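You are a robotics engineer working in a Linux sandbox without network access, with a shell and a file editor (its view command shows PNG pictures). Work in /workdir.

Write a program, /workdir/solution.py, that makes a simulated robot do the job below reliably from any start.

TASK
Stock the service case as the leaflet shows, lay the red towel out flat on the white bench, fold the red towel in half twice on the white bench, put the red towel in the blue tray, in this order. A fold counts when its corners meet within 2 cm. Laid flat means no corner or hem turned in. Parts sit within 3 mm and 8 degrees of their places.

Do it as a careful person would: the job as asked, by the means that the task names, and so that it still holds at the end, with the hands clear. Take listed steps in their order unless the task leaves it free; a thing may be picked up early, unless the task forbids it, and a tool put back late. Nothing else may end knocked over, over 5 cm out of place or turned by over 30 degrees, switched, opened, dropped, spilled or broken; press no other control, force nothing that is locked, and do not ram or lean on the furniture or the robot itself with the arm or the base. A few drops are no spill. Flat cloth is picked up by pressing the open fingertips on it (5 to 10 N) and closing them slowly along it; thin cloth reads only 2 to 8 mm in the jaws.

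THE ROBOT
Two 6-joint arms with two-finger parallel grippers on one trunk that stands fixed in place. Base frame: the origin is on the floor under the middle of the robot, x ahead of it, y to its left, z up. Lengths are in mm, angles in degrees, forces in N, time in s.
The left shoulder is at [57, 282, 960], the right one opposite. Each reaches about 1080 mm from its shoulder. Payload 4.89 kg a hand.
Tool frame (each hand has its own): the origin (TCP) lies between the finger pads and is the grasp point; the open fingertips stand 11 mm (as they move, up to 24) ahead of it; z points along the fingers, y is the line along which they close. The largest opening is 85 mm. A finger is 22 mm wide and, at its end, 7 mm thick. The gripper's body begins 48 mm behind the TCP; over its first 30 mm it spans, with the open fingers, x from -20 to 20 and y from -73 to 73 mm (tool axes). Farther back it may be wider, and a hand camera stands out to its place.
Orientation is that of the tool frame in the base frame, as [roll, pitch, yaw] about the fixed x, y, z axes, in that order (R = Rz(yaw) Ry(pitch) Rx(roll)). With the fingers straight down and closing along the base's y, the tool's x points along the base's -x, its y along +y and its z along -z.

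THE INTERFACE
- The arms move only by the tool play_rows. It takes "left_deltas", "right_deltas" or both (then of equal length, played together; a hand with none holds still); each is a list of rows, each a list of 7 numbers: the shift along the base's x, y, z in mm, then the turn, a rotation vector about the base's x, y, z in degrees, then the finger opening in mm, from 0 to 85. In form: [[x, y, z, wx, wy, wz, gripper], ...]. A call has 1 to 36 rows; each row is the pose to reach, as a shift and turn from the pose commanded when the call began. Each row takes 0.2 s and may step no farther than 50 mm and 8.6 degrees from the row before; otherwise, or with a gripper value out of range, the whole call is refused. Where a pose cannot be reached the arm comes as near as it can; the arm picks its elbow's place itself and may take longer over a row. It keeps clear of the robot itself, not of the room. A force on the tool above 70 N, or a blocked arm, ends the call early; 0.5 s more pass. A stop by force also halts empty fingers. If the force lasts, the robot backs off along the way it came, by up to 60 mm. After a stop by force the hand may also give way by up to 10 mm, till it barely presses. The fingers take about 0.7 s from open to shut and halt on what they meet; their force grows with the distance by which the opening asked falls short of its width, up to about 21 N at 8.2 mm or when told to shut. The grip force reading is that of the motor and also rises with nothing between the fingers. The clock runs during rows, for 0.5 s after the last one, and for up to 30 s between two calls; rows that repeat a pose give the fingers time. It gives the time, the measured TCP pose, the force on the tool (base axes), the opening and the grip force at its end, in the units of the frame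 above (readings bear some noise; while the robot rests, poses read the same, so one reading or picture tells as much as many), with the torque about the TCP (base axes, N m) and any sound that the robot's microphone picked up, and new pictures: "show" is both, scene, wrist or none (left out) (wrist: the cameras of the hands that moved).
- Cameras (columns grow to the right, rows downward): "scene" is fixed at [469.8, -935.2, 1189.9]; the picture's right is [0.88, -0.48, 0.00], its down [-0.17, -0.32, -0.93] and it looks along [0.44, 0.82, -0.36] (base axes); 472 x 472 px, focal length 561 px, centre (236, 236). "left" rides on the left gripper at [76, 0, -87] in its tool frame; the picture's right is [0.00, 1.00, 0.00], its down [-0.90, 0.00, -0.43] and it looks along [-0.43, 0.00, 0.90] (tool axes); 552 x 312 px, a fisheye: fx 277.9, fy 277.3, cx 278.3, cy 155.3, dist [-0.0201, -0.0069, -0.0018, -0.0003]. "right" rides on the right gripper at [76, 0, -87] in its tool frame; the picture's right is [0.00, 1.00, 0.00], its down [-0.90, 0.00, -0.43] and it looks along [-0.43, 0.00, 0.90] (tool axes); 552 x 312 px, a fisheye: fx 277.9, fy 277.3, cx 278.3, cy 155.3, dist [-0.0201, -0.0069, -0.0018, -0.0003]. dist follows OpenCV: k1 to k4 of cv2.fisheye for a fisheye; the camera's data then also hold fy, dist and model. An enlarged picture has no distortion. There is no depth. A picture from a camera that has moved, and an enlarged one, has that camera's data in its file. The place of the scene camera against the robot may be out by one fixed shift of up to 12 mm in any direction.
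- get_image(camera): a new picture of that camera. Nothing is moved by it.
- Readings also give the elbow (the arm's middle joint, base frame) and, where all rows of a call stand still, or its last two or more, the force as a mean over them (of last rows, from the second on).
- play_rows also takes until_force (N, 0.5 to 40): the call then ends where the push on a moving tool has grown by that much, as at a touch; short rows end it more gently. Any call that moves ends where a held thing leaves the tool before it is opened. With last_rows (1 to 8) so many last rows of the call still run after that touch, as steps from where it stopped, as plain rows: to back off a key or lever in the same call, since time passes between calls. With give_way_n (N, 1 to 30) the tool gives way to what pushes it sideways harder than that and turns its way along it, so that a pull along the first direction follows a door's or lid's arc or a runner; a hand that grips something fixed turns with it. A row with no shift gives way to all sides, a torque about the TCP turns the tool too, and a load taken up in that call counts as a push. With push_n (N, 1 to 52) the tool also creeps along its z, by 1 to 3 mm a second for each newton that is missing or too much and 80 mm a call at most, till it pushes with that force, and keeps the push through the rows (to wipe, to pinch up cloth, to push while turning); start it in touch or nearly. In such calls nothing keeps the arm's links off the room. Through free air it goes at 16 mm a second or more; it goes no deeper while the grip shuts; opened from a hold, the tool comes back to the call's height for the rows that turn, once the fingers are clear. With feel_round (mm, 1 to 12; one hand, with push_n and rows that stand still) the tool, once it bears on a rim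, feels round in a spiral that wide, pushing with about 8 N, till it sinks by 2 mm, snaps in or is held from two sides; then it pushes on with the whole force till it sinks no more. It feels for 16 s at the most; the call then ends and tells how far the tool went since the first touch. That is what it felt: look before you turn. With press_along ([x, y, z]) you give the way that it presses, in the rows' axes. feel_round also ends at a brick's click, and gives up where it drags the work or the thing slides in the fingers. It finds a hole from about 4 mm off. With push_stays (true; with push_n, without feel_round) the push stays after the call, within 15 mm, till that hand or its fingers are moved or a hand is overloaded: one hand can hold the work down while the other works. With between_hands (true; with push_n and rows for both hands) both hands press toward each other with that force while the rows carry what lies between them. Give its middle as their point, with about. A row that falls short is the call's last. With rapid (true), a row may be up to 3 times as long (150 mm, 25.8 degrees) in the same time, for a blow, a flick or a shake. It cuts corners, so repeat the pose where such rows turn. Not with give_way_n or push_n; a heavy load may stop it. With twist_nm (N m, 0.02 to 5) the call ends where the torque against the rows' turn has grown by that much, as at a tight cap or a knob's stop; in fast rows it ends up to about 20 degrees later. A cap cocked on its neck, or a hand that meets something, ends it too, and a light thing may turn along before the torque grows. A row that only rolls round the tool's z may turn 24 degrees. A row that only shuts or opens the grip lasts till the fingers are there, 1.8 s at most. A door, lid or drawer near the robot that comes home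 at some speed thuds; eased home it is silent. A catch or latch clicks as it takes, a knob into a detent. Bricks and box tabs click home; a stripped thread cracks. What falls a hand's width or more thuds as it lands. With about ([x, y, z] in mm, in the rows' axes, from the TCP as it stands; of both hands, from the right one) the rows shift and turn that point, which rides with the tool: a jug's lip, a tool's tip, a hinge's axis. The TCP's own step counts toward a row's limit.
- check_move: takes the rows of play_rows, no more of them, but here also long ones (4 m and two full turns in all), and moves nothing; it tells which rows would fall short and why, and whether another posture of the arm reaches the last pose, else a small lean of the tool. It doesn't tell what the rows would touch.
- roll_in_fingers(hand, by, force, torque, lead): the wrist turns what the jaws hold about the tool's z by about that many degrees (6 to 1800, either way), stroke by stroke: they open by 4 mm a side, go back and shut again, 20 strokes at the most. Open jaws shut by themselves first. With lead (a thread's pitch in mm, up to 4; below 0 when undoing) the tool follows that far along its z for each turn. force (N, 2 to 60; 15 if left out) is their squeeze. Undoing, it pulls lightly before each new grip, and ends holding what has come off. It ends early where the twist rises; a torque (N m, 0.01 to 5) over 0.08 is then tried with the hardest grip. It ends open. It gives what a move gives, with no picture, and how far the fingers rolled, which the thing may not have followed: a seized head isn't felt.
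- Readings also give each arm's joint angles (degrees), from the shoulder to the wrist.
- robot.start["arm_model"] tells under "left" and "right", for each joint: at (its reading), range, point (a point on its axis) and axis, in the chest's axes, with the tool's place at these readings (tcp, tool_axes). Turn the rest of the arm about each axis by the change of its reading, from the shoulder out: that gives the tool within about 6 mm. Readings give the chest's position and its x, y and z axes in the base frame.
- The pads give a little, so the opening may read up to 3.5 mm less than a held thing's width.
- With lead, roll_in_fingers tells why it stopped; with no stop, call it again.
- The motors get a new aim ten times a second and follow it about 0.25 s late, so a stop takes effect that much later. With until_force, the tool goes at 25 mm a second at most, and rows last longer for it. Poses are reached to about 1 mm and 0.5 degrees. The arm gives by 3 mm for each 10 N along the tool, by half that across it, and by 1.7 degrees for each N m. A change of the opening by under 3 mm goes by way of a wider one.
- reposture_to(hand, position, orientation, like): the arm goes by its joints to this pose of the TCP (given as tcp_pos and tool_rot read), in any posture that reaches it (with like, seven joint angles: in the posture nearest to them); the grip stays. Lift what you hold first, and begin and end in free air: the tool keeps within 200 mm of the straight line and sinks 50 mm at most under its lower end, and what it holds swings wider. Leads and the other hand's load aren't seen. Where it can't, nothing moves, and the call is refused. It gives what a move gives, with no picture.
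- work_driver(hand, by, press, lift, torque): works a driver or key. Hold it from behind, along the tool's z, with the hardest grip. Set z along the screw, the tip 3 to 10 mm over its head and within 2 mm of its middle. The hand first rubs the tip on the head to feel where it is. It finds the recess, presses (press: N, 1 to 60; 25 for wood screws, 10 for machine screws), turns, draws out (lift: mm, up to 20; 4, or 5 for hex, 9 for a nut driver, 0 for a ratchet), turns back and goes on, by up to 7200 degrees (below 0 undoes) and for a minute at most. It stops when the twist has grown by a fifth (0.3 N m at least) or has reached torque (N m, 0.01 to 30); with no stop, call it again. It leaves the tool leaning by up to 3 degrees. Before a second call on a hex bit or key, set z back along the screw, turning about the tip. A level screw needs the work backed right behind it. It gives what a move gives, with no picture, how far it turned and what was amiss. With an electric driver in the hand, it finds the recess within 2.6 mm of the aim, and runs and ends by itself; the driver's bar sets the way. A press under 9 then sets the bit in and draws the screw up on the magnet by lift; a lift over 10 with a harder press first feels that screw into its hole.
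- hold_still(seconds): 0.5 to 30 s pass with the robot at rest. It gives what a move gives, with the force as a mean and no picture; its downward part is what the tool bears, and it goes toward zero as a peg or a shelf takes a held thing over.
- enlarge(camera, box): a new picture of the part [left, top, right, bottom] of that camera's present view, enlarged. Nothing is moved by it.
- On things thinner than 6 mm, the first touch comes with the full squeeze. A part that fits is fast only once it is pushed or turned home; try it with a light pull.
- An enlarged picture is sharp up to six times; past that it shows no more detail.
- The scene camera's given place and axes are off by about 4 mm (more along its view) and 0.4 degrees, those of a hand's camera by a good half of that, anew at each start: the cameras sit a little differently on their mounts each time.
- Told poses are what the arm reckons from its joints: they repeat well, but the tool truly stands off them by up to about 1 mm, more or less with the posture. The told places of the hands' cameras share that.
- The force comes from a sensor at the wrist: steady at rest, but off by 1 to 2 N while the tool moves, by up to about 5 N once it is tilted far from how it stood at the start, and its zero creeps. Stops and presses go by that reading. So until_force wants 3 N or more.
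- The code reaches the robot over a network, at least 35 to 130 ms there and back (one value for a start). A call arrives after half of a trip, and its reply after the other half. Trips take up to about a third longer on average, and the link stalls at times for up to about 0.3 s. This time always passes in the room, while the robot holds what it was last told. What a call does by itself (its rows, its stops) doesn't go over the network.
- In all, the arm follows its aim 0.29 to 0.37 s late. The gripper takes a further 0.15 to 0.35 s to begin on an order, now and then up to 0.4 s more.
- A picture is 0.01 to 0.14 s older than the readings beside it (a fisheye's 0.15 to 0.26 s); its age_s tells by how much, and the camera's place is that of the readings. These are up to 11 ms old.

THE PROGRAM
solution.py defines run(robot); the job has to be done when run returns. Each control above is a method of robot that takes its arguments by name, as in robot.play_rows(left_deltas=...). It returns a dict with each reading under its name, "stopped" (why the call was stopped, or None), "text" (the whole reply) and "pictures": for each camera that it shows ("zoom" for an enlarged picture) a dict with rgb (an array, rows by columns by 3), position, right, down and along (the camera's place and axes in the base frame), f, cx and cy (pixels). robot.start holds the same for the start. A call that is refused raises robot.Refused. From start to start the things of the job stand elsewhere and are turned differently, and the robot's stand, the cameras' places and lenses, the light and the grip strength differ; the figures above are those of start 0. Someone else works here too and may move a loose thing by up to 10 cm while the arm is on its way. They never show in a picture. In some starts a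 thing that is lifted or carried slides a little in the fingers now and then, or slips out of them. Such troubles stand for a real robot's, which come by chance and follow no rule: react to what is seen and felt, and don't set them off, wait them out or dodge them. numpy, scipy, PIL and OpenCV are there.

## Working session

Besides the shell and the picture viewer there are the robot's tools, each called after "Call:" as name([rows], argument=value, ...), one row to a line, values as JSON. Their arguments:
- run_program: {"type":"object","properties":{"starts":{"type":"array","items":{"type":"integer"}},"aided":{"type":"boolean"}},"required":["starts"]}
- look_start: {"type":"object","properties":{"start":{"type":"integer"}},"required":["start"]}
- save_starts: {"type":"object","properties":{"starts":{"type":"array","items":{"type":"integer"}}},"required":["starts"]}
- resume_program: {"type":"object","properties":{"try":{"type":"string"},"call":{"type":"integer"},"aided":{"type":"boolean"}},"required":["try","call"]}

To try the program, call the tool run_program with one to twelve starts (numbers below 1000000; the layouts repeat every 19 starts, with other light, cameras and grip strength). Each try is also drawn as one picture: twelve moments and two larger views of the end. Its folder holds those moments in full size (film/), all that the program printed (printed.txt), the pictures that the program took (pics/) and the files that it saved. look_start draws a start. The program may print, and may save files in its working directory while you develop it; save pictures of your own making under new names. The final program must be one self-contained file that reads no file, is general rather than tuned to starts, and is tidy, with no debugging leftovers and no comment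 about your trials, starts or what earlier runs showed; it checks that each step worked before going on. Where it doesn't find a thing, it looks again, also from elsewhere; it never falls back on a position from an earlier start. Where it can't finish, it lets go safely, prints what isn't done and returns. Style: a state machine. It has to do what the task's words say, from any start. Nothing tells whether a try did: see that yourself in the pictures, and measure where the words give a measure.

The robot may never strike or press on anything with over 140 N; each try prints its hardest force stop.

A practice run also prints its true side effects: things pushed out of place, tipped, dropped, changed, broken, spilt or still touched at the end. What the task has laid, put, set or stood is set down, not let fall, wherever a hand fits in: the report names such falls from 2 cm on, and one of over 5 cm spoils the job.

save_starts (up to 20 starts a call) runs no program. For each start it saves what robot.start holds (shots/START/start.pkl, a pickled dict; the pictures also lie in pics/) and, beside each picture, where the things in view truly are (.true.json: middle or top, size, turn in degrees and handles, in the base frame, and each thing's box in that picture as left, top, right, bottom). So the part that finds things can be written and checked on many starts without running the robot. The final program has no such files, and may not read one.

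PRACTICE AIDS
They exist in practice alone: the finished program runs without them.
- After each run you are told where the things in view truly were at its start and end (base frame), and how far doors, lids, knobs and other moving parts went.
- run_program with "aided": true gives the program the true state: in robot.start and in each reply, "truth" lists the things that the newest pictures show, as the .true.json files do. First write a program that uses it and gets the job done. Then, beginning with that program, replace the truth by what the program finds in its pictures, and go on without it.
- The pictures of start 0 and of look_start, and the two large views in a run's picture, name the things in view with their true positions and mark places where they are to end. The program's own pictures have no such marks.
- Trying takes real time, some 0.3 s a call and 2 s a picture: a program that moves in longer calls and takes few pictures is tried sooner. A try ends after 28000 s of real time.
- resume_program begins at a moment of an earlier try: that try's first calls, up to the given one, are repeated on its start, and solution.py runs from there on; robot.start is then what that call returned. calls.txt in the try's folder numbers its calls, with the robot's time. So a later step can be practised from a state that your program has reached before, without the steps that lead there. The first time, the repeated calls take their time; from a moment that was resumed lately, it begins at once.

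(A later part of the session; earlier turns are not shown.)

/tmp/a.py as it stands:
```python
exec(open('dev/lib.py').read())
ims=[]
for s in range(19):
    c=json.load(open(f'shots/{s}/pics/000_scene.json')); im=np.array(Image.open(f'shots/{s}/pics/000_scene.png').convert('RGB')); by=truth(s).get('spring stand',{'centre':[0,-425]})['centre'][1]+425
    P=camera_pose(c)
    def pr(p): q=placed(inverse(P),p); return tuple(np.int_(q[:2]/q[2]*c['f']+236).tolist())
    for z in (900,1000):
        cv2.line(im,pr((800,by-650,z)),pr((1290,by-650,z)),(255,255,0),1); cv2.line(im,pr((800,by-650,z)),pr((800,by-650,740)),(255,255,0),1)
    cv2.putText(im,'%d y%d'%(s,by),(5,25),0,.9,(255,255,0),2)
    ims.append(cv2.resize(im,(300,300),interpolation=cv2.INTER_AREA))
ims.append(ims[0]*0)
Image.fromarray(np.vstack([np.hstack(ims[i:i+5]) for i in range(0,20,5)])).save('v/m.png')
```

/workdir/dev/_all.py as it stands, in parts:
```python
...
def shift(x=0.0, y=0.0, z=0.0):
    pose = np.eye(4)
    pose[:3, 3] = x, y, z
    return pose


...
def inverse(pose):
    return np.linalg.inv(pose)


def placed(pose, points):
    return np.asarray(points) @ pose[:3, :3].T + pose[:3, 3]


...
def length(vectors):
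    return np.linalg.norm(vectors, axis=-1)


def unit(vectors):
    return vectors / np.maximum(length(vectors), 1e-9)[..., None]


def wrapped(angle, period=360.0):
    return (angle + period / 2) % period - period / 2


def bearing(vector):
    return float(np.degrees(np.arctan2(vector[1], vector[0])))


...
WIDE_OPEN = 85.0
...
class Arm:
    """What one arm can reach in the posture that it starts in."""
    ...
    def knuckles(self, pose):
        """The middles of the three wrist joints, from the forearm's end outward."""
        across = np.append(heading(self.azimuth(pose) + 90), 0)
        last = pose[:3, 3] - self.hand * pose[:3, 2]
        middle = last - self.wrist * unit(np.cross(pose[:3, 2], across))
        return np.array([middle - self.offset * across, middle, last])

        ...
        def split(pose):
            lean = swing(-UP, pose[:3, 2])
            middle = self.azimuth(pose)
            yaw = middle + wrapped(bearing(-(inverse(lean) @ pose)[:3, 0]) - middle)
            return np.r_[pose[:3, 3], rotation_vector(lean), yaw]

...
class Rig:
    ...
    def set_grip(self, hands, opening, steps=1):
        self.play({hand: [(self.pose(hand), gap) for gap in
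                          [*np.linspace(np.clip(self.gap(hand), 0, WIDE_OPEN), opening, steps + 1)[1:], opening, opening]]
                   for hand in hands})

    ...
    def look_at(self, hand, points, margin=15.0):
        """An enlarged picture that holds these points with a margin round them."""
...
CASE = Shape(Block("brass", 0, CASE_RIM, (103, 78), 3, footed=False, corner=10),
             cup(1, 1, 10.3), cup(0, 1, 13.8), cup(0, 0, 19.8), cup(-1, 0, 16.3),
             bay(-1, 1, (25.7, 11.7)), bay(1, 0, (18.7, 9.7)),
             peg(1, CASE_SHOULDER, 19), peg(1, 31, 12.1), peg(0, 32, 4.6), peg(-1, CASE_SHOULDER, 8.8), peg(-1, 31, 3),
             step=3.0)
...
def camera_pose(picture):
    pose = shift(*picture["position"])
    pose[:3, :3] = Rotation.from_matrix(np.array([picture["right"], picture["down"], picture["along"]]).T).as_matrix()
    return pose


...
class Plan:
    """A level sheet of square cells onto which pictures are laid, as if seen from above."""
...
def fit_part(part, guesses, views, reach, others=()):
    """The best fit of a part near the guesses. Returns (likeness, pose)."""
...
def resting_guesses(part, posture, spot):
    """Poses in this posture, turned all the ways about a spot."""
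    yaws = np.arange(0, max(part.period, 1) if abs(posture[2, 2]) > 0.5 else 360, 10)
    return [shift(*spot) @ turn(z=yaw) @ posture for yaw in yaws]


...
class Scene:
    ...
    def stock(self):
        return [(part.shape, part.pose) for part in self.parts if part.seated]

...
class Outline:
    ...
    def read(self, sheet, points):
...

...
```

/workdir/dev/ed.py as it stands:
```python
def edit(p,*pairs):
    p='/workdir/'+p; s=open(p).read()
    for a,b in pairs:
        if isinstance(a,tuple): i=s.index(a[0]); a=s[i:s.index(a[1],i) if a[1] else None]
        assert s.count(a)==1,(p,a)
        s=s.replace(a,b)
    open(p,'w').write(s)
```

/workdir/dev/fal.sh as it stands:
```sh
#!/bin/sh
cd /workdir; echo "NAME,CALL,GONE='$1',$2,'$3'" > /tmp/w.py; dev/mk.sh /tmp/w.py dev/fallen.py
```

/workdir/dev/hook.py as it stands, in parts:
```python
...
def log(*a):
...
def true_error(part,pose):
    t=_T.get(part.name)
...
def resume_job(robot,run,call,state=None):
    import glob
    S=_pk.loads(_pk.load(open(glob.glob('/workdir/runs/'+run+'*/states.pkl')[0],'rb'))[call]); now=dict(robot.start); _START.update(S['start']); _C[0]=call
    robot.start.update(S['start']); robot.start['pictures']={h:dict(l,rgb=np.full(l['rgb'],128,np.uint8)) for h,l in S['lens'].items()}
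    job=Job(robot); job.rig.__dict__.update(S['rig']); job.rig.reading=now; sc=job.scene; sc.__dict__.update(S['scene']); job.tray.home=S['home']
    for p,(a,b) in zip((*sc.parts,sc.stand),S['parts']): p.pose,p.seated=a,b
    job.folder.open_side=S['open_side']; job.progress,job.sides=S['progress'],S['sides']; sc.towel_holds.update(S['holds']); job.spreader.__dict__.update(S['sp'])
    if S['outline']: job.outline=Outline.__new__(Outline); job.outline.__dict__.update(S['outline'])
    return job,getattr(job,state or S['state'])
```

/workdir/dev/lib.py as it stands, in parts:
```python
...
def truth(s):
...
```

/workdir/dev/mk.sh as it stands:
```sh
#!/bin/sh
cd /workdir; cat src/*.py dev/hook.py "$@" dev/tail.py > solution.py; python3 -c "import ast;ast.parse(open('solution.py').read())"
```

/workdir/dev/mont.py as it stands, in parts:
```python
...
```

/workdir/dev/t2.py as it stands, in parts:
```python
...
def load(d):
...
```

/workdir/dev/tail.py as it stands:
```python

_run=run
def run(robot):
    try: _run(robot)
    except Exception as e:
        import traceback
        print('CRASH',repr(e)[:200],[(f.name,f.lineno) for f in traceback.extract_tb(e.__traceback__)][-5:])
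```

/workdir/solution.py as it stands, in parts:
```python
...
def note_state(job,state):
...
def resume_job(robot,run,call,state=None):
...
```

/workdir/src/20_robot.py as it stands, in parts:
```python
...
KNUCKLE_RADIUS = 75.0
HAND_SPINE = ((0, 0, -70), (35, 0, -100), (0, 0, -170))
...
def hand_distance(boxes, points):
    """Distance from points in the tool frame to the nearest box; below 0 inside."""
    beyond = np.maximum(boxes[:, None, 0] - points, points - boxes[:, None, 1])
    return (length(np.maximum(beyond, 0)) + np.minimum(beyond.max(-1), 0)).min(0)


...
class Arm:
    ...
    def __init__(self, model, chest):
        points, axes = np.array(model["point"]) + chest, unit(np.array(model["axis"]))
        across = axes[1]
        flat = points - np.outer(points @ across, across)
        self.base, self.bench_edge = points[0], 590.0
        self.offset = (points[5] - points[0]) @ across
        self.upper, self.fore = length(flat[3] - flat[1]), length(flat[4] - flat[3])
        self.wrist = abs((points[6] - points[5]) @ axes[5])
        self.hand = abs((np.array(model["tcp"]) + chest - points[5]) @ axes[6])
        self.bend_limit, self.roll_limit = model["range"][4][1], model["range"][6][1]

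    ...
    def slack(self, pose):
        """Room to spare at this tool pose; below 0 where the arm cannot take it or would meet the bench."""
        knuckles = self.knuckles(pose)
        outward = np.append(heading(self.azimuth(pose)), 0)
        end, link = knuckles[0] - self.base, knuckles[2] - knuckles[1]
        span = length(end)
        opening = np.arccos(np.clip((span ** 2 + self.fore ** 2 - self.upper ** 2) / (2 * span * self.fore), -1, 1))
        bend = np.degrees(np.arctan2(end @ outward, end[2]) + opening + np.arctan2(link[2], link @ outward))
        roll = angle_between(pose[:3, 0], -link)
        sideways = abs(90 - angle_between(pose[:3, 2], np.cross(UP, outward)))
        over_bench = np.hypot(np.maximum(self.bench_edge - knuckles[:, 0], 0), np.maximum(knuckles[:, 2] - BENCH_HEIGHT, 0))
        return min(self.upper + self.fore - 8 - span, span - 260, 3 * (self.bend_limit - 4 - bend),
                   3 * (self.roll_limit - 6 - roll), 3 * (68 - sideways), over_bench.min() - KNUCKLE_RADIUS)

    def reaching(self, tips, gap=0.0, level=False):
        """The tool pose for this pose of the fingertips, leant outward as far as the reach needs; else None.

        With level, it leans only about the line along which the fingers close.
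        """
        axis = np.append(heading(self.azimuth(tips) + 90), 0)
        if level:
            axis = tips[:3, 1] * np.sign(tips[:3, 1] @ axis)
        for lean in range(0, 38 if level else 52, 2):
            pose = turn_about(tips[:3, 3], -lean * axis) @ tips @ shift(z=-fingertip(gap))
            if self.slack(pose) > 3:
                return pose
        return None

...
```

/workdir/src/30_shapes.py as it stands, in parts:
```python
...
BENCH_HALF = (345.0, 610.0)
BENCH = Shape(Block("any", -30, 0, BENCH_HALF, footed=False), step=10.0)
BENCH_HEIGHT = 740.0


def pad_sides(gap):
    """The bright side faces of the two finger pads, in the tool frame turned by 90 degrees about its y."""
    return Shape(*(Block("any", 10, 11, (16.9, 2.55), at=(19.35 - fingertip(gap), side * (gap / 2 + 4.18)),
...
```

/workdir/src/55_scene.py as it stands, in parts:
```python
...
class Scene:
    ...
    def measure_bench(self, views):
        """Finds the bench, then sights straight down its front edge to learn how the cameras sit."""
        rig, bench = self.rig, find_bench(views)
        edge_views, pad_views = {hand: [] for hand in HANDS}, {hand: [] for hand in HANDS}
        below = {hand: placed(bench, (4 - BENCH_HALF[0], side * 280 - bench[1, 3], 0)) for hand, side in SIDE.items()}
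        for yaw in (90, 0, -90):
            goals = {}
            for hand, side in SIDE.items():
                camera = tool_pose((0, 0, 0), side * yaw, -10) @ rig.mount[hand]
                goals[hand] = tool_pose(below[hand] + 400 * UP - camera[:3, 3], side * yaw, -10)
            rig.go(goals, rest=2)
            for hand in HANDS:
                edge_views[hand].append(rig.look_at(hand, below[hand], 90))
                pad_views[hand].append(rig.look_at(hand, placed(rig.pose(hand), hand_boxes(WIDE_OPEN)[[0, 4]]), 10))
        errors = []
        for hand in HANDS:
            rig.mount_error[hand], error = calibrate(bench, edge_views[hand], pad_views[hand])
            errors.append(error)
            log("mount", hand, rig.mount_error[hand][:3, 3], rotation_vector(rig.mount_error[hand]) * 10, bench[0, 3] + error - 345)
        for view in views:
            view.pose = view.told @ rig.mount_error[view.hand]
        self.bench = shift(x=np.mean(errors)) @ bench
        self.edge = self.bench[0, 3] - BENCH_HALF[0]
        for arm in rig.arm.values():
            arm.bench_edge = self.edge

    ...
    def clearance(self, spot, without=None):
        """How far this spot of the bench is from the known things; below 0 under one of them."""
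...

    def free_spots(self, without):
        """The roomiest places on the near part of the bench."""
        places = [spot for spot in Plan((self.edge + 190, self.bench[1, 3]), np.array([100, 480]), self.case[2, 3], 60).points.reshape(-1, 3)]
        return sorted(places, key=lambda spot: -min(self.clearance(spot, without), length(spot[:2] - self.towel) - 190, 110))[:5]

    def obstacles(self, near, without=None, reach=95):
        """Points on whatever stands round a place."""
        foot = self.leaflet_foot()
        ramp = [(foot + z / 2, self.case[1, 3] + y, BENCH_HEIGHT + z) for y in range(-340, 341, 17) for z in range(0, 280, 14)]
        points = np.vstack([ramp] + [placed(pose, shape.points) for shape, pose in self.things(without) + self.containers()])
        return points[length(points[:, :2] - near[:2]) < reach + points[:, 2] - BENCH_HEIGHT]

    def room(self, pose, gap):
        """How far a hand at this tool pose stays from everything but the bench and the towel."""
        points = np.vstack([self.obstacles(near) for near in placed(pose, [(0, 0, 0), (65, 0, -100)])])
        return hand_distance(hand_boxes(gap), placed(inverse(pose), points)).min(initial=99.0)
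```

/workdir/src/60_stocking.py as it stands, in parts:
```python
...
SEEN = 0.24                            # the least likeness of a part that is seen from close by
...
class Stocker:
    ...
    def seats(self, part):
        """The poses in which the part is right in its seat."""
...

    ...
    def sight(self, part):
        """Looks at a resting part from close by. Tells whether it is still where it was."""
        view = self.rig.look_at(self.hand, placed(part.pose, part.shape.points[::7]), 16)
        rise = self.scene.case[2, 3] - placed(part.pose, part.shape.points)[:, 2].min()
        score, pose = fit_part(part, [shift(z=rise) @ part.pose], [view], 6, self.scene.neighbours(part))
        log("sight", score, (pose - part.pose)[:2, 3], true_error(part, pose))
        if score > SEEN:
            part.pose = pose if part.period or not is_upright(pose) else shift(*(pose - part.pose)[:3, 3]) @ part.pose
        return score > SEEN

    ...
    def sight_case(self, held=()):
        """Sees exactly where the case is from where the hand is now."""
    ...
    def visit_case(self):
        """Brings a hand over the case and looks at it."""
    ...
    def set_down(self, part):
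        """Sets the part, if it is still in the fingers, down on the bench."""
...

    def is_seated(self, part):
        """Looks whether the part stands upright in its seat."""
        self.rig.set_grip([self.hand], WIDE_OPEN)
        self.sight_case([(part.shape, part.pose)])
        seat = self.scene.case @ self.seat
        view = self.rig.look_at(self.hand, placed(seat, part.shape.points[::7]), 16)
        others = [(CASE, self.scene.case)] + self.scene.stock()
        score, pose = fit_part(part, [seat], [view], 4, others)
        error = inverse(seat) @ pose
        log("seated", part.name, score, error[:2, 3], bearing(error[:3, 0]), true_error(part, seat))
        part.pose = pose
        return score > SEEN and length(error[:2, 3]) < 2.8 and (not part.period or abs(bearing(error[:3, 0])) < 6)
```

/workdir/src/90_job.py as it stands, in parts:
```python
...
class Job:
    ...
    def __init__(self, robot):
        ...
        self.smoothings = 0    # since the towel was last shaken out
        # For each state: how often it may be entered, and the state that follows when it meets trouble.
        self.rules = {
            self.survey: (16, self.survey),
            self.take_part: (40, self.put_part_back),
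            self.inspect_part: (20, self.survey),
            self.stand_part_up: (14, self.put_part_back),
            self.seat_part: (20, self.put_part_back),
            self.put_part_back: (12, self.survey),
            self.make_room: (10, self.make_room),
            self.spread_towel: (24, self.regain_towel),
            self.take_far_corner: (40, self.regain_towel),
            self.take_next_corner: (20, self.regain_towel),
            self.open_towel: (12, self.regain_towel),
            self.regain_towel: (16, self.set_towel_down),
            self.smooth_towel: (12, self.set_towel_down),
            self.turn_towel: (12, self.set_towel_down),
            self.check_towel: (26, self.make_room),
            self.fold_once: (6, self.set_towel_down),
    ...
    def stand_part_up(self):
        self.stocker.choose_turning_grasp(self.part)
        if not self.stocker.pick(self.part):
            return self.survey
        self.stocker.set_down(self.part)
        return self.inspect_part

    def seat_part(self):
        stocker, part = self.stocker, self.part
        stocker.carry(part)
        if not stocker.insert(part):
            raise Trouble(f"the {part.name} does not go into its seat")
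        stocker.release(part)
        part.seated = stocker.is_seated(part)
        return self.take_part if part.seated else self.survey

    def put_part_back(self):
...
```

View /workdir/v/m.png

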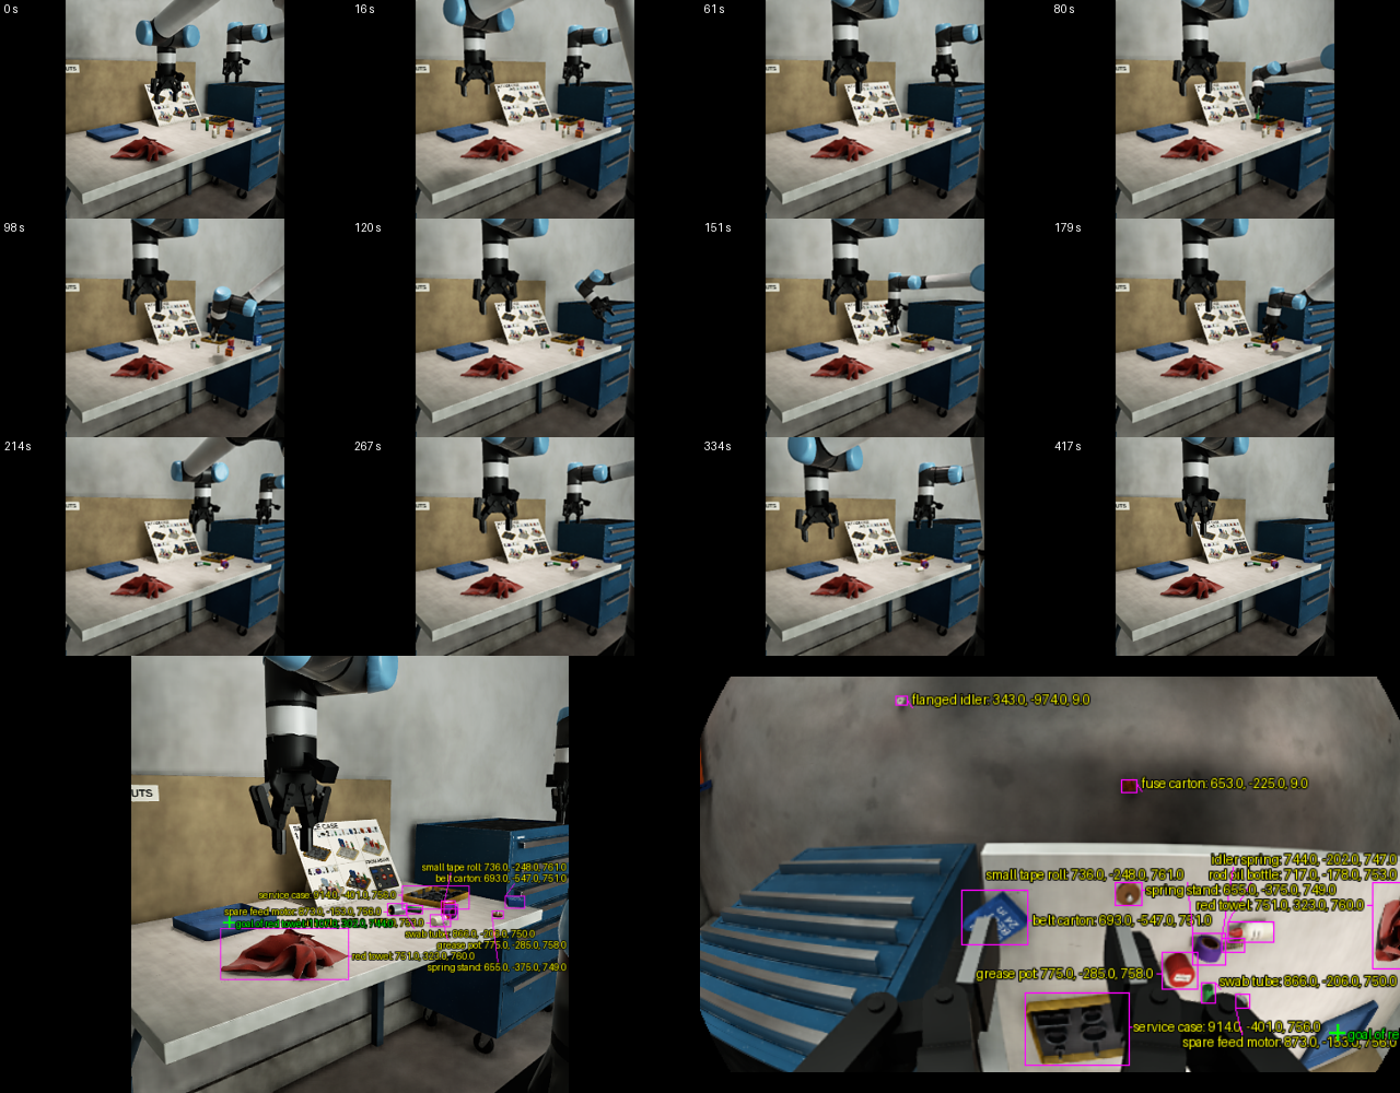

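```bash
cd /workdir && sed -i "s/by=truth(s)\['white bench'\]\['top'\]\[1\]/by=truth(s).get('spring stand',{'centre':[0,-425]})['centre'][1]+425/" /tmp/a.py && python3 /tmp/a.py && echo ok
```

```text
ok
```

View /workdir/v/m.png

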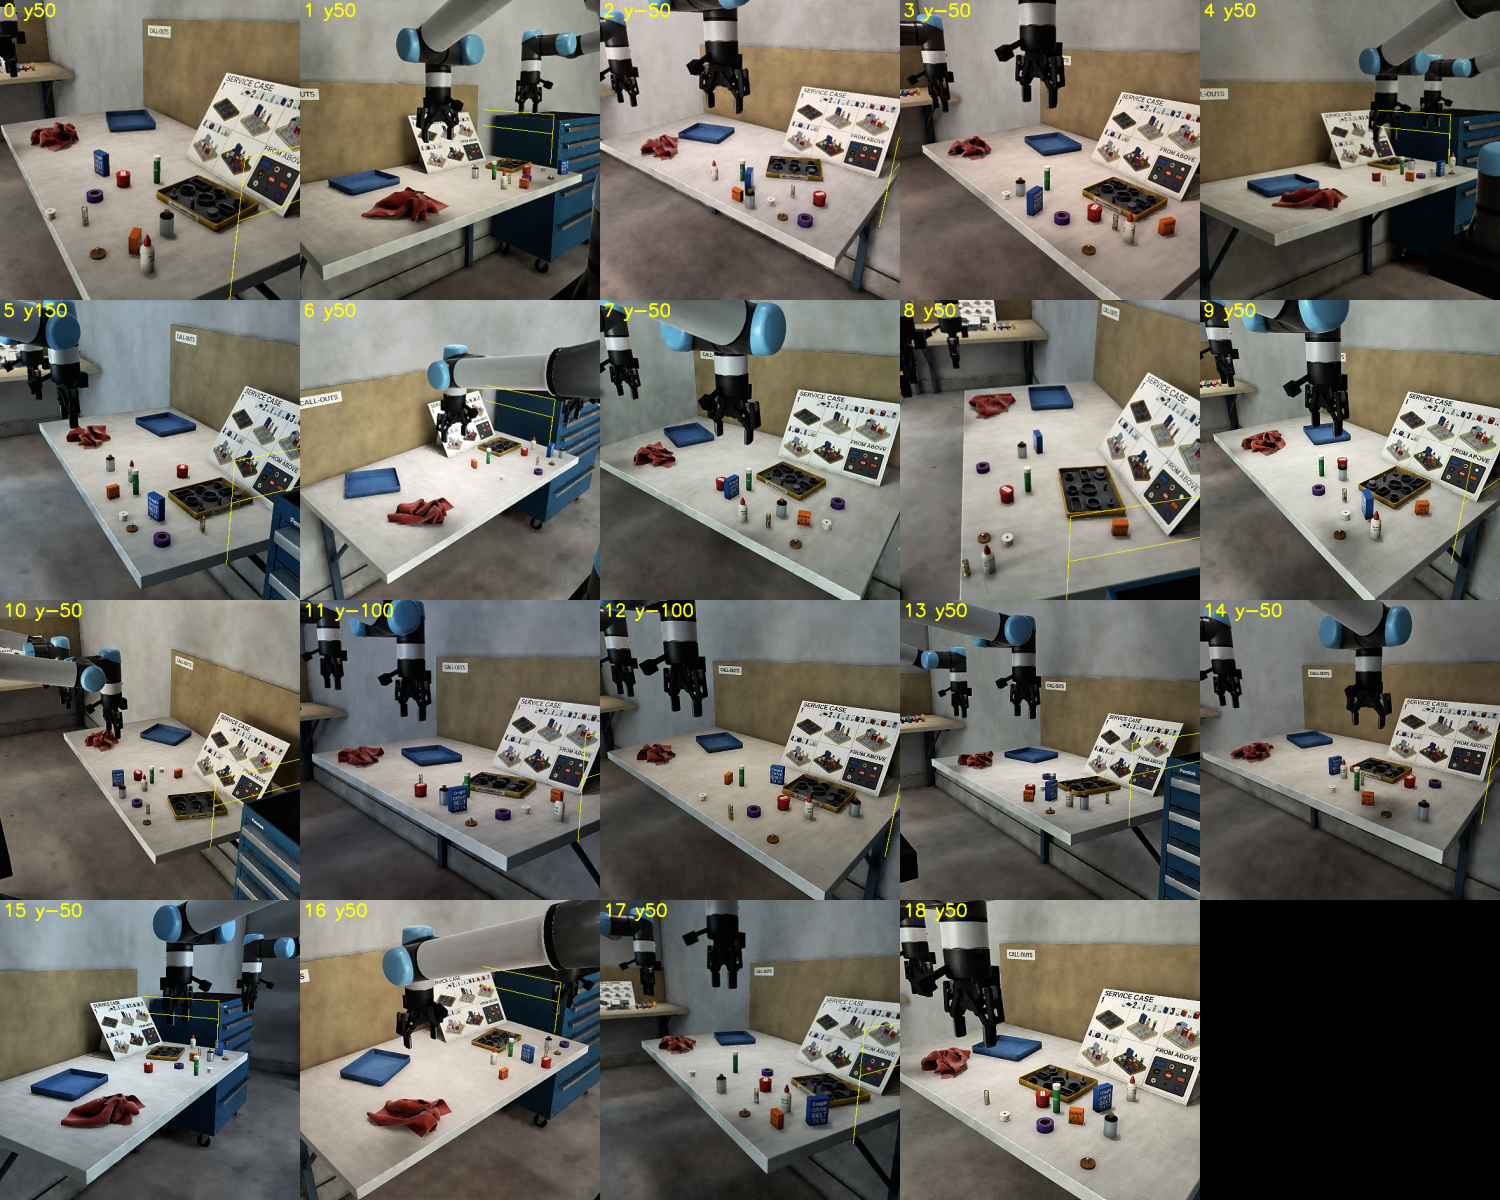

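```bash
cd /workdir && cat > /tmp/a.py <<'E'
exec(open('dev/lib.py').read())
A=[];B=[]
for s,by,px in ((1,50,(259,118)),(5,150,(273,201)),(10,-50,(242,218)),(13,50,(268,171)),(15,-50,(222,107))):
    c=json.load(open(f'shots/{s}/pics/000_scene.json')); P=camera_pose(c)
    d=unit(P[:3,:3]@np.append((np.array(px)*472/300-236)/c['f'],1)); M=np.eye(3)-np.outer(d,d); A.append(M); B.append(M@(P[:3,3]-(0,by,0)))
x=np.linalg.lstsq(np.vstack(A),np.concatenate(B),rcond=None)[0]; print(x,[length(a@x-b) for a,b in zip(A,B)])
# how near have the knuckles been in ordinary runs
st=pickle.load(open('shots/0/start.pkl','rb')); a=Arm(st['arm_model']['right'],np.array(st['chest position']))
out=[]
for f in glob.glob('runs/0[3-5]*/views.jsonl'):
    s=int(f.split('start')[1].split('/')[0]); by=truth(s)['spring stand']['centre'][1]+425
    K=[a.knuckles(np.array(m['tool'])) for m in map(json.loads,open(f)) if m['hand']=='right']
    if K:
        K=np.vstack(K); out.append((int(length(np.maximum((x-K+(0,by,0))*(1,-1,-1),0)).min()),s))
print(sorted(out)[:12])
E
python3 /tmp/a.py
```

```text
[ 821.85 -766.84  949.6 ] [np.float64(26.875673120746796), np.float64(12.13164029833205), np.float64(25.43864015104627), np.float64(12.741537682508477), np.float64(5.14034518168403)]
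[(147, 62), (157, 3), (171, 39), (171, 58), (180, 9), (182, 47), (189, 17), (204, 44), (204, 63), (217, 46), (217, 49), (218, 3)]
```

```bash
cd /workdir && sed -i 's/hand_distance/box_distance/g' src/*.py && cat > /tmp/e.py <<'E'
exec(open('dev/ed.py').read())
edit('src/20_robot.py',
('"""Distance from points in the tool frame to the nearest box; below 0 inside."""','"""Distance from points to the nearest box; below 0 inside."""'),
("""        self.base, self.bench_edge = points[0], 590.0
""","""        self.base = points[0]
        self.bench = shift(935, 0, BENCH_HEIGHT)    # a cautious guess until the bench is measured
"""),
("would meet the bench.","would meet furniture."),
(("        over_bench = np.hypot","    def reaching"),"""        wrist = placed(inverse(self.bench), np.vstack([knuckles, placed(pose, HAND_SPINE)]))
        room = min(box_distance(BENCH_SPACE, wrist[:3]).min(), box_distance(CABINET_SPACE, wrist).min())
        return min(self.upper + self.fore - 8 - span, span - 260, 3 * (self.bend_limit - 4 - bend),
                   3 * (self.roll_limit - 6 - roll), 3 * (68 - sideways), room - KNUCKLE_RADIUS)

"""))
edit('src/30_shapes.py',
("""BENCH_HEIGHT = 740.0
""","""BENCH_HEIGHT = 740.0
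# Boxes in the bench's frame that the wrists keep out of: the bench, and the tool cabinet past its right end.
BENCH_SPACE = np.array([[(-BENCH_HALF[0], -1500, -BENCH_HEIGHT), (BENCH_HALF[0], 1500, 0)]])
CABINET_SPACE = np.array([[(170 - BENCH_HALF[0], -1500, -BENCH_HEIGHT), (BENCH_HALF[0], -BENCH_HALF[1] - 120, 250)]])
"""))
edit('src/55_scene.py',("arm.bench_edge = self.edge","arm.bench = self.bench"),
(("        places = [spot for spot in Plan","    def obstacles"),"""        def roominess(spot):
            return min(self.clearance(spot, without), length(spot[:2] - self.towel) - 190, 110)

        places = Plan((self.edge + 190, self.bench[1, 3]), np.array([100, 480]), self.case[2, 3], 60).points
        return sorted(places.reshape(-1, 3), key=roominess, reverse=True)[:5]

"""))
edit('dev/hook.py',("job.tray.home=S['home']\n","job.tray.home=S['home']\n    for a in job.rig.arm.values(): a.bench=sc.bench\n"))
E
python3 /tmp/e.py; grep -n "bench_edge" src/*.py dev/fresh.py; dev/fal.sh 057_start1 197 "flanged idler,fuse carton"
```

```text
(no output)
```

Call:
resume_program(try="057_start1", call=197, aided=true)

```text
start 1: the program ran to its end; ended at 1243 s after 546 calls; force stops 0; side effects: kit fuses on the floor; kit idler on the floor; picture: runs/063_start1/film.png
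truly, at the start (base frame, mm): service case middle [914.0, -401.0, 756.0], turned 98.0 degrees; belt carton middle [660.0, -487.0, 775.0], turned -102.0 degrees; rod oil bottle middle [696.0, -93.0, 778.0], turned 159.0 degrees; swab tube middle [813.0, -169.0, 781.0], turned -68.0 degrees; spare feed motor middle [883.0, -123.0, 769.0], turned -146.0 degrees; grease pot middle [774.0, -358.0, 758.0], turned -99.0 degrees; fuse carton middle [648.0, -161.0, 760.0], turned 15.0 degrees; flanged idler middle [754.0, -468.0, 749.0], turned -153.0 degrees; idler spring middle [725.0, -166.0, 761.0], turned 46.0 degrees; small tape roll middle [713.0, -272.0, 749.0], turned 177.0 degrees; red towel middle [751.0, 323.0, 760.0], its own corners [[713.0, 338.0, 741.0], [693.0, 201.0, 742.0], [776.0, 234.0, 776.0], [816.0, 439.0, 741.0]], 34% lying open; white bench top [945.0, 50.0, 740.0], turned -90.0 degrees; blue tray top [1107.0, 302.0, 744.0], turned -85.0 degrees; spring stand middle [655.0, -375.0, 749.0], turned 0.0 degrees
truly, at the end (base frame, mm): service case middle [914.0, -401.0, 756.0], turned 98.0 degrees; belt carton middle [877.0, -471.0, 780.0], turned 98.0 degrees; rod oil bottle middle [867.0, -408.0, 783.0], turned -100.0 degrees; swab tube middle [858.0, -345.0, 786.0], turned 60.0 degrees; spare feed motor middle [923.0, -465.0, 774.0], turned -72.0 degrees; grease pot middle [913.0, -402.0, 763.0], turned -79.0 degrees; fuse carton middle [653.0, -225.0, 9.0], turned 17.0 degrees; flanged idler middle [343.0, -974.0, 9.0], turned -141.0 degrees; idler spring middle [960.0, -394.0, 766.0], turned 12.0 degrees; small tape roll middle [951.0, -332.0, 766.0], turned 149.0 degrees; red towel middle [751.0, 323.0, 760.0], its own corners [[713.0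, 338.0, 741.0], [693.0, 201.0, 742.0], [776.0, 234.0, 776.0], [816.0, 439.0, 741.0]], 34% lying open; white bench top [945.0, 50.0, 740.0], turned -90.0 degrees; blue tray top [1107.0, 302.0, 744.0], turned -85.0 degrees; spring stand middle [655.0, -375.0, 749.0], turned 0.0 degrees
stand_part_up: the spare feed motor is not in the fingers
Not done: laying the towel out flat; the first fold; the second fold; putting the towel in the tray; sliding the tray back to its place
```

```bash
cd /workdir; grep -E "inspect |turning|TROUBLE|ink|seated" runs/063*/log.txt | cut -c1-130 | head -60
```

```text
292.3 v28 inspect swab tube [ 3.5 62.7] E[-0.8  0.4 -1. ] tilt 90.0/89.0 yaw 0
292.3 v28 turning swab tube right 3.57 15.0 -5.61 -120 [689.7 -11.1 739.2] 0.0
336.2 v34 inspect swab tube [ 4.8 65.7] E[-0.2 -0.5 -1. ] tilt 90.0/89.0 yaw 0
336.2 v34 turning swab tube left 18.04 0.0 8.92 -60 [689.7 -11.1 739.2] 50.0
390.4 v40 inspect swab tube [69.7  7.1] E[ 0.2  0.3 -0.8] tilt 0.0/0.0 yaw -0
423.9 v49 seated swab tube 0.74 [0.8 0.1] 2.98 E[-0.5  0.3 -1. ] tilt 0.0/0.0 yaw -0
438.6 v52 inspect rod oil bottle [ 0.  61.8] E[-0.2 -0.3 -1.1] tilt 90.0/90.0 yaw -0
438.6 v52 turning rod oil bottle left 2.97 15.3 -6.26 120 [689.7 -71.1 739. ] 0.0
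485.9 v58 inspect rod oil bottle [ 0.  74.1] E[ 0.7 -0.8 -1.1] tilt 90.0/90.0 yaw 0
485.9 v58 turning rod oil bottle right 18.08 0.0 8.97 60 [689.7 -11.1 739. ] 50.0
537.5 v64 inspect rod oil bottle [57.5  0. ] E[ 0.1 -0.5 -1. ] tilt 0.0/0.0 yaw 0
572.5 v73 seated rod oil bottle 0.66 [ 0.2 -0.1] 2.97 E[ 0.1  0.2 -0.9] tilt 0.0/0.0 yaw 0
586.5 v76 ink 0.4 0.25
586.5 v76 inspect belt carton [11.8 17.5 57.2 10.8] E[ 0.1  1.1 -0.9] tilt 90.0/90.0 yaw 0
586.5 v76 turning belt carton right 3.95 14.5 -5.24 60 [689.7 -11.1 739.1] 0.0
637.0 v82 ink 0.28 0.43
637.0 v82 inspect belt carton [11.3 17.3 61.3 10.8] E[ 0.3  0.2 -0.9] tilt 90.0/90.0 yaw 0
637.0 v82 turning belt carton left 18.08 0.0 8.91 -60 [689.7 -71.1 739.1] 50.0
691.6 v88 ink 0.27 0.4
691.6 v88 inspect belt carton [59.8 17.5 10.7 62.1] E[-0.5  0.6 -0.9] tilt 0.0/0.0 yaw -0
727.4 v97 seated belt carton 0.91 [-0.4  0.3] 0.11 E[-0.4 -0.4 -0.9] tilt 0.0/0.0 yaw 0
740.5 v100 inspect grease pot [43.6 10.7 30. ] E[ 0.2 -0.1 -0.3] tilt 0.0/0.0 yaw 0
776.4 v109 seated grease pot 0.45 [ 0.4 -0.3] 2.34 E[ 0.5  0.8 -0.2] tilt 0.0/0.0 yaw -3
791.5 v112 inspect spare feed motor [ 0.  78.6] E[ 0.2 -0.3 -1.5] tilt 90.0/90.0 yaw 0
791.5 v112 turning spare feed motor right 4.53 13.54 -4.62 -120 [689.7 -71.1 739.2] 0.0
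833.8 v118 inspect spare feed motor [ 0.  76.6] E[-0.4  0.9 -0.5] tilt 90.0/90.0 yaw 0
833.8 v118 turning spare feed motor left 18.08 0.0 8.88 -60 [ 869.7 -191.1  739.2] 50.0
850.3 v121 TROUBLE the spare feed motor is not in the fingers
904.3 v149 inspect spare feed motor [ 0. 73.] E[-0.3  1.1 -1.3] tilt 90.0/90.0 yaw -0
904.3 v149 turning spare feed motor left 18.07 0.0 8.87 -60 [ 869.7 -191.1  739.4] 50.0
958.8 v155 inspect spare feed motor [81.7  0. ] E[ 0.5  0.7 -0.6] tilt 0.0/0.0 yaw 0
988.8 v164 seated spare feed motor 0.48 [0.3 0.1] -0.0 E[ 0.3  0.4 -0.9] tilt 0.0/0.0 yaw 0
1003.9 v167 inspect small tape roll [11.6 82.6] E[ 0.4  0.  -0.5] tilt 90.0/90.0 yaw -0
1003.9 v167 turning small tape roll right 5.03 12.95 -4.12 60 [689.7 -71.1 739.1] 0.0
1046.4 v173 inspect small tape roll [12.7 78.5] E[ 0.1  0.7 -1.5] tilt 90.0/90.0 yaw -0
1046.4 v173 turning small tape roll right 18.25 0.0 9.19 60 [689.7 -71.1 739.1] 50.0
1095.5 v179 inspect small tape roll [87.9 18.6] E[ 0.4  0.3 -0.4] tilt 0.0/0.0 yaw 0
1129.0 v188 seated small tape roll 0.89 [ 0.3 -0.3] -3.41 E[ 0.   0.7 -0.7] tilt 0.0/0.0 yaw 0
1145.9 v191 inspect idler spring [10.4 43.7] E[-0.3  0.5 -1.3] tilt 90.0/90.0 yaw 0
1145.9 v191 turning idler spring left 17.84 0.0 9.02 -120 [ 689.7 -191.1  738.8] 40.0
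1199.0 v197 inspect idler spring [46.3 15.5] E[-0.3 -0.4 -1.4] tilt 0.0/180.0 yaw -0
1236.8 v206 seated idler spring 0.57 [0.6 0.3] 3.02 E[ 0.5 -0.4 -1.4] tilt 0.0/180.0 yaw -0
```

```bash
cd /workdir && cat > /tmp/e.py <<'E'
exec(open('dev/ed.py').read())
edit('src/60_stocking.py',
(("    def is_seated",None),'''    def sight_seat(self, part):
        """Looks whether the part stands in its seat, and is turned the right way there."""
        scene = self.scene
        self.rig.set_grip([self.hand], WIDE_OPEN)
        self.sight_case([(part.shape, self.seats(part)[0])])
        seat = self.seats(part)[0]
        view = self.rig.look_at(self.hand, placed(seat, part.shape.points[::7]), 16)
        guesses = [seat @ turned for turned in resting_guesses(part, np.eye(4), (0, 0, 0))]
        score, pose = fit_part(part, guesses, [view], 4, [(CASE, scene.case)] + scene.stock())
        error = inverse(seat) @ pose
        turned = abs(wrapped(bearing(error[:3, 0]), part.period)) if part.period else 0.0
        log("seated", part.name, score, error[:2, 3], turned, true_error(part, seat))
        part.doubtful = score < SEEN or length(error[:2, 3]) > 2.8
        part.pose = None if part.doubtful else pose
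        part.seated = not part.doubtful and turned < 6


'''),
("fit_part(part, [shift(z=rise) @ part.pose]","fit_part(part, [shift(z=rise * (rise > -3)) @ part.pose]"))
edit('src/90_job.py',
("""            self.put_part_back: (12, self.survey),
""","""            self.put_part_back: (12, self.survey),
            self.check_seat: (20, self.survey),
"""),
("""        part.seated = stocker.is_seated(part)
        return self.take_part if part.seated else self.survey
""","""        stocker.sight_seat(part)
        return self.take_part if part.seated else self.check_seat
"""),
("""        self.stocker.set_down(self.part)
        return self.survey
""","""        self.stocker.set_down(self.part)
        return self.check_seat

    def check_seat(self):
        self.stocker.visit_case()
        self.stocker.sight_seat(self.part)
        return self.survey if self.part.doubtful else self.take_part
"""))
E
python3 /tmp/e.py; cat dev/folds.py; python3 dev/folds.py 056; grep -A40 "STATE fold_again" runs/056_start62/log.txt | cut -c1-200
```

```text
import sys,glob,re,numpy as np,ast
for d in sorted(glob.glob('/workdir/runs/'+sys.argv[1]+'*'),key=lambda d:int(d.split('start')[1])):
    out=[]; o=''
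    for l in open(d+'/log.txt'):
        w=l.split()
        if w[2]=='outline' and out: o=[np.int_(np.round(np.array(x.split(),float))).tolist() for x in re.findall(r'\[(.*?)\]',l)[:3]]; out[-1]+=str([o[0],max(o[1]),max(o[2])]).replace(' ','')
        if w[2] in('folded','flat','end') and "'[[" in l:
            C=np.array(ast.literal_eval(l.split("'")[1])); D=np.sort([np.linalg.norm(C[i]-C[j]) for i in range(4) for j in range(i)]); D=D[D<80]
            out.append('%s %s %s'%(w[2],np.int_(D[-2:]).tolist() if len(D) else (C[:,2]-741).tolist(),''))
    print(d.split('start')[1],' | '.join(out))
57 flat [3, 4, 0, 4] [[354,289,353,291],3,2] | folded [2, 6] [[172,296,173,294],1,1] | folded [10, 10] [[147,172,152,175],4,0] | end [6, 7] 
58 flat [0, 0, 0, 4] [[250,347,290,353],22,4] | flat [0, 0, 1, 21] [[358,267,350,291],22,3] | flat [1, 0, 3, 8] [[294,348,288,346],7,2] | folded [4, 7] [[144,357,140,351],3,1] | folded [9, 10] [[172,142,175,145],5,0] | end [11, 15] 
59 flat [2, 0, 4, 1] [[352,284,348,292],6,3] | folded [3, 4] [[176,295,171,292],3,2] | folded [15, 18] [[147,171,150,172],5,0] | end [8, 10] 
60 flat [2, 3, 1, 1] [[353,291,353,294],4,1] | folded [3, 9] [[173,296,174,294],1,2] | folded [6, 7] [[147,173,149,174],5,0] | end [7, 7] 
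61 flat [2, 0, 0, 1] [[349,283,354,292],6,2] | folded [5, 6] [[170,294,177,293],3,1] | folded [9, 11] [[148,171,149,172],3,0] | end [8, 8] 
62 flat [3, 1, 0, 4] [[291,348,291,350],4,2] | folded [3, 6] [[144,355,142,351],2,1] | folded [11, 11] [[176,141,177,144],3,0] | end [14, 19] 
63 end [79] 
64 flat [0, 6, 0, 1] [[349,285,351,292],7,0] | folded [6, 7] [[169,295,176,293],4,0] | folded [12, 12] [[146,171,151,173],6,0] | end [8, 9] 
754.3 v194 STATE fold_again call 486
808.2 v198 fold [676.9 139.8] [671.9  -8.4]
811.5 v200 fold [663.9 139.8] [659.9  -8.4]
813.1 v202 fold [657.9 139.8] [653.9  -8.4]
817.7 v202 STATE check_towel call 511
822.9 v204 folded ('[[633,137,743],[632,136,742],[634,139,741],[637,139,752]]', 0.26) [7.3, 8.7]
822.9 v204 outline 26.16 [175.5 141.3 176.7 144. ] [2.1 3.3 3.  2.2] [0. 0. 0. 0.] 0.1 [-0.2 -0.4] [635.5  -7.5 811.   -6.7 812.  134.6 635.3 136.5]
822.9 v204 STATE fetch_tray call 515
831.1 v205 tray 0.63 (array([1107.6,  448.3]), -83)
831.1 v205 tray grasp 20 50 left -1 1
852.5 v206 tray 0.64 (array([927.8,  63.8]), -90)
852.5 v206 STATE fill_tray call 526
904.7 v210 over ('[[985,-25,938],[985,-26,937],[983,-24,939],[985,-22,941]]', 0.08) [4.8, 3.9]
910.5 v210 down ('[[864,-24,770],[864,-25,769],[862,-23,770],[863,-21,773]]', 0.23) [5.3, 3.9]
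913.7 v210 in tray ('[[858,-25,753],[856,-25,751],[853,-23,745],[854,-19,764]]', 0.26) [17.9, 17.9]
924.6 v211 tray 0.64 (array([927.9,  63.5]), 89)
924.6 v211 in tray [-90.2 -78.3] [89.8 80.2] 26930.0
924.6 v211 STATE return_tray call 551
926.8 v212 tray 0.62 (array([927.8,  63.7]), 89)
926.8 v212 tray grasp 20 50 left 1 -1
948.2 v213 tray 0.65 (array([1106.9,  447. ]), 96)
948.2 v213 end ('[[1046,351,753],[1045,351,751],[1041,352,745],[1042,356,764]]', 0.26) [85.1, 17.9]
948.2 v213 STATE withdraw call 562
```

```bash
cd /workdir && cat > dev/var.sh <<'E'
#!/bin/sh
# var.sh run call stopstate 'sed-expr'...
cd /workdir; r=$1; c=$2; s=$3; shift 3
echo "
def run(robot):
    job,state=resume_job(robot,'$r',$c)
    while state!=job.$s: note_state(job,state); state=state()
    for l in open('log.txt'):
        if \"'[[\" in l and l.split()[2] in ('in','folded','flat','patted'): print(l.split(' ',2)[2].strip()[:110])" > /tmp/res.py; dev/mk.sh /tmp/res.py
for e in "$@"; do cp solution.py /tmp/b.py; sed -i "$e" solution.py; cmp -s solution.py /tmp/b.py && echo "NO CHANGE $e"; done; true
E
chmod +x dev/var.sh; grep -h " in tray ('\| folded" runs/0[45]*/log.txt | grep -B1 "in tray" | grep -v "^--" | cut -d"'" -f2 | python3 -c "
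import sys,ast,numpy as np
L=[np.array(ast.literal_eval(l)) for l in sys.stdin if l.startswith('[[')]
for a in L: print((a-a[a[:,2].argmin()])[np.argsort(a[:,2])][1:].tolist(),a[:,2].min(),end='\n' if a[0,0]>800 else '  ->  ')
"; dev/var.sh 056_start62 526 return_tray 's/over_tray(20 - depth \/ 2, 15, 50)/over_tray(22 - depth \/ 2, 27, 42)/'
```

```text
[[0, 0, 0], [-7, -9, 4], [-8, -4, 5]] 741  ->  [[0, 0, 0], [-4, -9, 5], [-3, -4, 6]] 745
[[-1, 1, 2], [-3, -2, 2], [1, 1, 10]] 741  ->  [[0, 0, 2], [2, -2, 3], [7, 1, 11]] 745
[[-2, -1, 1], [-5, -2, 2], [-3, -4, 11]] 741  ->  [[-1, -1, 2], [-2, -3, 4], [2, -3, 9]] 745
[[-3, -1, 1], [-8, -2, 2], [-8, -2, 8]] 741  ->  [[8, -9, 3], [1, -3, 3], [8, -7, 9]] 745
[[-4, -3, 4], [-9, -5, 5], [-9, -7, 10]] 741  ->  [[8, -10, 4], [6, -6, 4], [11, -8, 8]] 745
[[-1, 1, 2], [-3, -2, 2], [-4, -3, 8]] 741  ->  [[-1, -1, 2], [0, -3, 3], [2, -4, 9]] 745
[[3, 6, 2], [16, 4, 5], [6, 3, 6]] 741  ->  [[-3, 0, 2], [3, 12, 6], [5, 2, 7]] 745
[[-7, -2, 2], [-10, -3, 3], [-9, -2, 5]] 741  ->  [[-7, -3, 3], [-5, -4, 4], [-2, -2, 6]] 745
[[-2, -1, 5], [-5, -8, 5], [2, -2, 7]] 742  ->  [[7, -5, 5], [13, -7, 5], [9, 0, 7]] 747
[[-11, -6, 0], [-5, -4, 2], [-9, -5, 15]] 741  ->  [[-8, -3, 0], [-5, -3, 2], [-1, -3, 8]] 745
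[[-2, -3, 3], [-5, -1, 4], [-3, -1, 7]] 741  ->  [[-2, -3, 2], [-2, -1, 4], [2, 0, 7]] 745
[[-5, -5, 1], [-7, -5, 4], [-7, -4, 8]] 741  ->  [[-2, -4, 1], [-1, -4, 4], [2, -3, 8]] 745
[[-2, -3, 1], [-1, -2, 2], [3, 0, 11]] 741  ->  [[3, -2, 6], [5, -2, 8], [1, 4, 19]] 745
[[-9, -4, 1], [-11, -5, 3], [-9, -6, 7]] 741  ->  [[-7, -5, 2], [-4, -4, 4], [-2, -5, 7]] 745
```

Call:
resume_program(try="056_start62", call=526, aided=true)

```text
start 62: the program ran to its end; ended at 924 s after 25 calls; force stops 0; side effects: none; picture: runs/064_start62/film.png
truly, at the start (base frame, mm): service case middle [927.0, -224.0, 756.0], turned 4.0 degrees; belt carton middle [738.0, -247.0, 775.0], turned -77.0 degrees; rod oil bottle middle [764.0, -6.0, 778.0], turned -99.0 degrees; swab tube middle [741.0, -93.0, 781.0], turned -95.0 degrees; spare feed motor middle [729.0, 106.0, 769.0], turned 139.0 degrees; grease pot middle [930.0, -44.0, 758.0], turned 55.0 degrees; fuse carton middle [670.0, -86.0, 760.0], turned 8.0 degrees; flanged idler middle [654.0, -216.0, 749.0], turned 178.0 degrees; idler spring middle [818.0, -359.0, 761.0], turned 37.0 degrees; small tape roll middle [700.0, -362.0, 749.0], turned 107.0 degrees; red towel middle [752.0, 443.0, 758.0], its own corners [[726.0, 466.0, 741.0], [698.0, 340.0, 741.0], [761.0, 384.0, 756.0], [822.0, 563.0, 741.0]], 28% lying open; white bench top [945.0, 150.0, 740.0], turned -90.0 degrees; blue tray top [1109.0, 449.0, 744.0], turned -84.0 degrees; spring stand middle [655.0, -275.0, 749.0], turned 0.0 degrees
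truly, at the end (base frame, mm): service case middle [927.0, -224.0, 756.0], turned 4.0 degrees; belt carton middle [859.0, -181.0, 780.0], turned 4.0 degrees; rod oil bottle middle [923.0, -177.0, 783.0], turned -122.0 degrees; swab tube middle [987.0, -173.0, 786.0], turned -91.0 degrees; spare feed motor middle [862.0, -228.0, 774.0], turned -167.0 degrees; grease pot middle [926.0, -223.0, 763.0], turned 4.0 degrees; fuse carton middle [990.0, -219.0, 765.0], turned 4.0 degrees; flanged idler middle [866.0, -275.0, 766.0], turned 109.0 degrees; idler spring middle [930.0, -270.0, 766.0], turned 1.0 degrees; small tape roll middle [994.0, -266.0, 766.0], turned -178.0 degrees; red towel middle [919.0, 61.0, 748.0], its own corners [[850.0, -25.0, 748.0], [850.0, -26.0, 746.0], [844.0, -23.0, 745.0], [850.0, -20.0, 758.0]], 25% lying open; white bench top [945.0, 150.0, 740.0], turned -90.0 degrees; blue tray top [930.0, 65.0, 744.0], turned -90.0 degrees; blue tray middle [930.0, 65.0, 755.0], turned -90.0 degrees; spring stand middle [655.0, -275.0, 749.0], turned 0.0 degrees
in tray ('[[850,-25,748],[850,-26,746],[844,-23,745],[850,-20,758]]', 0.25) [17.9, 17.9]
```

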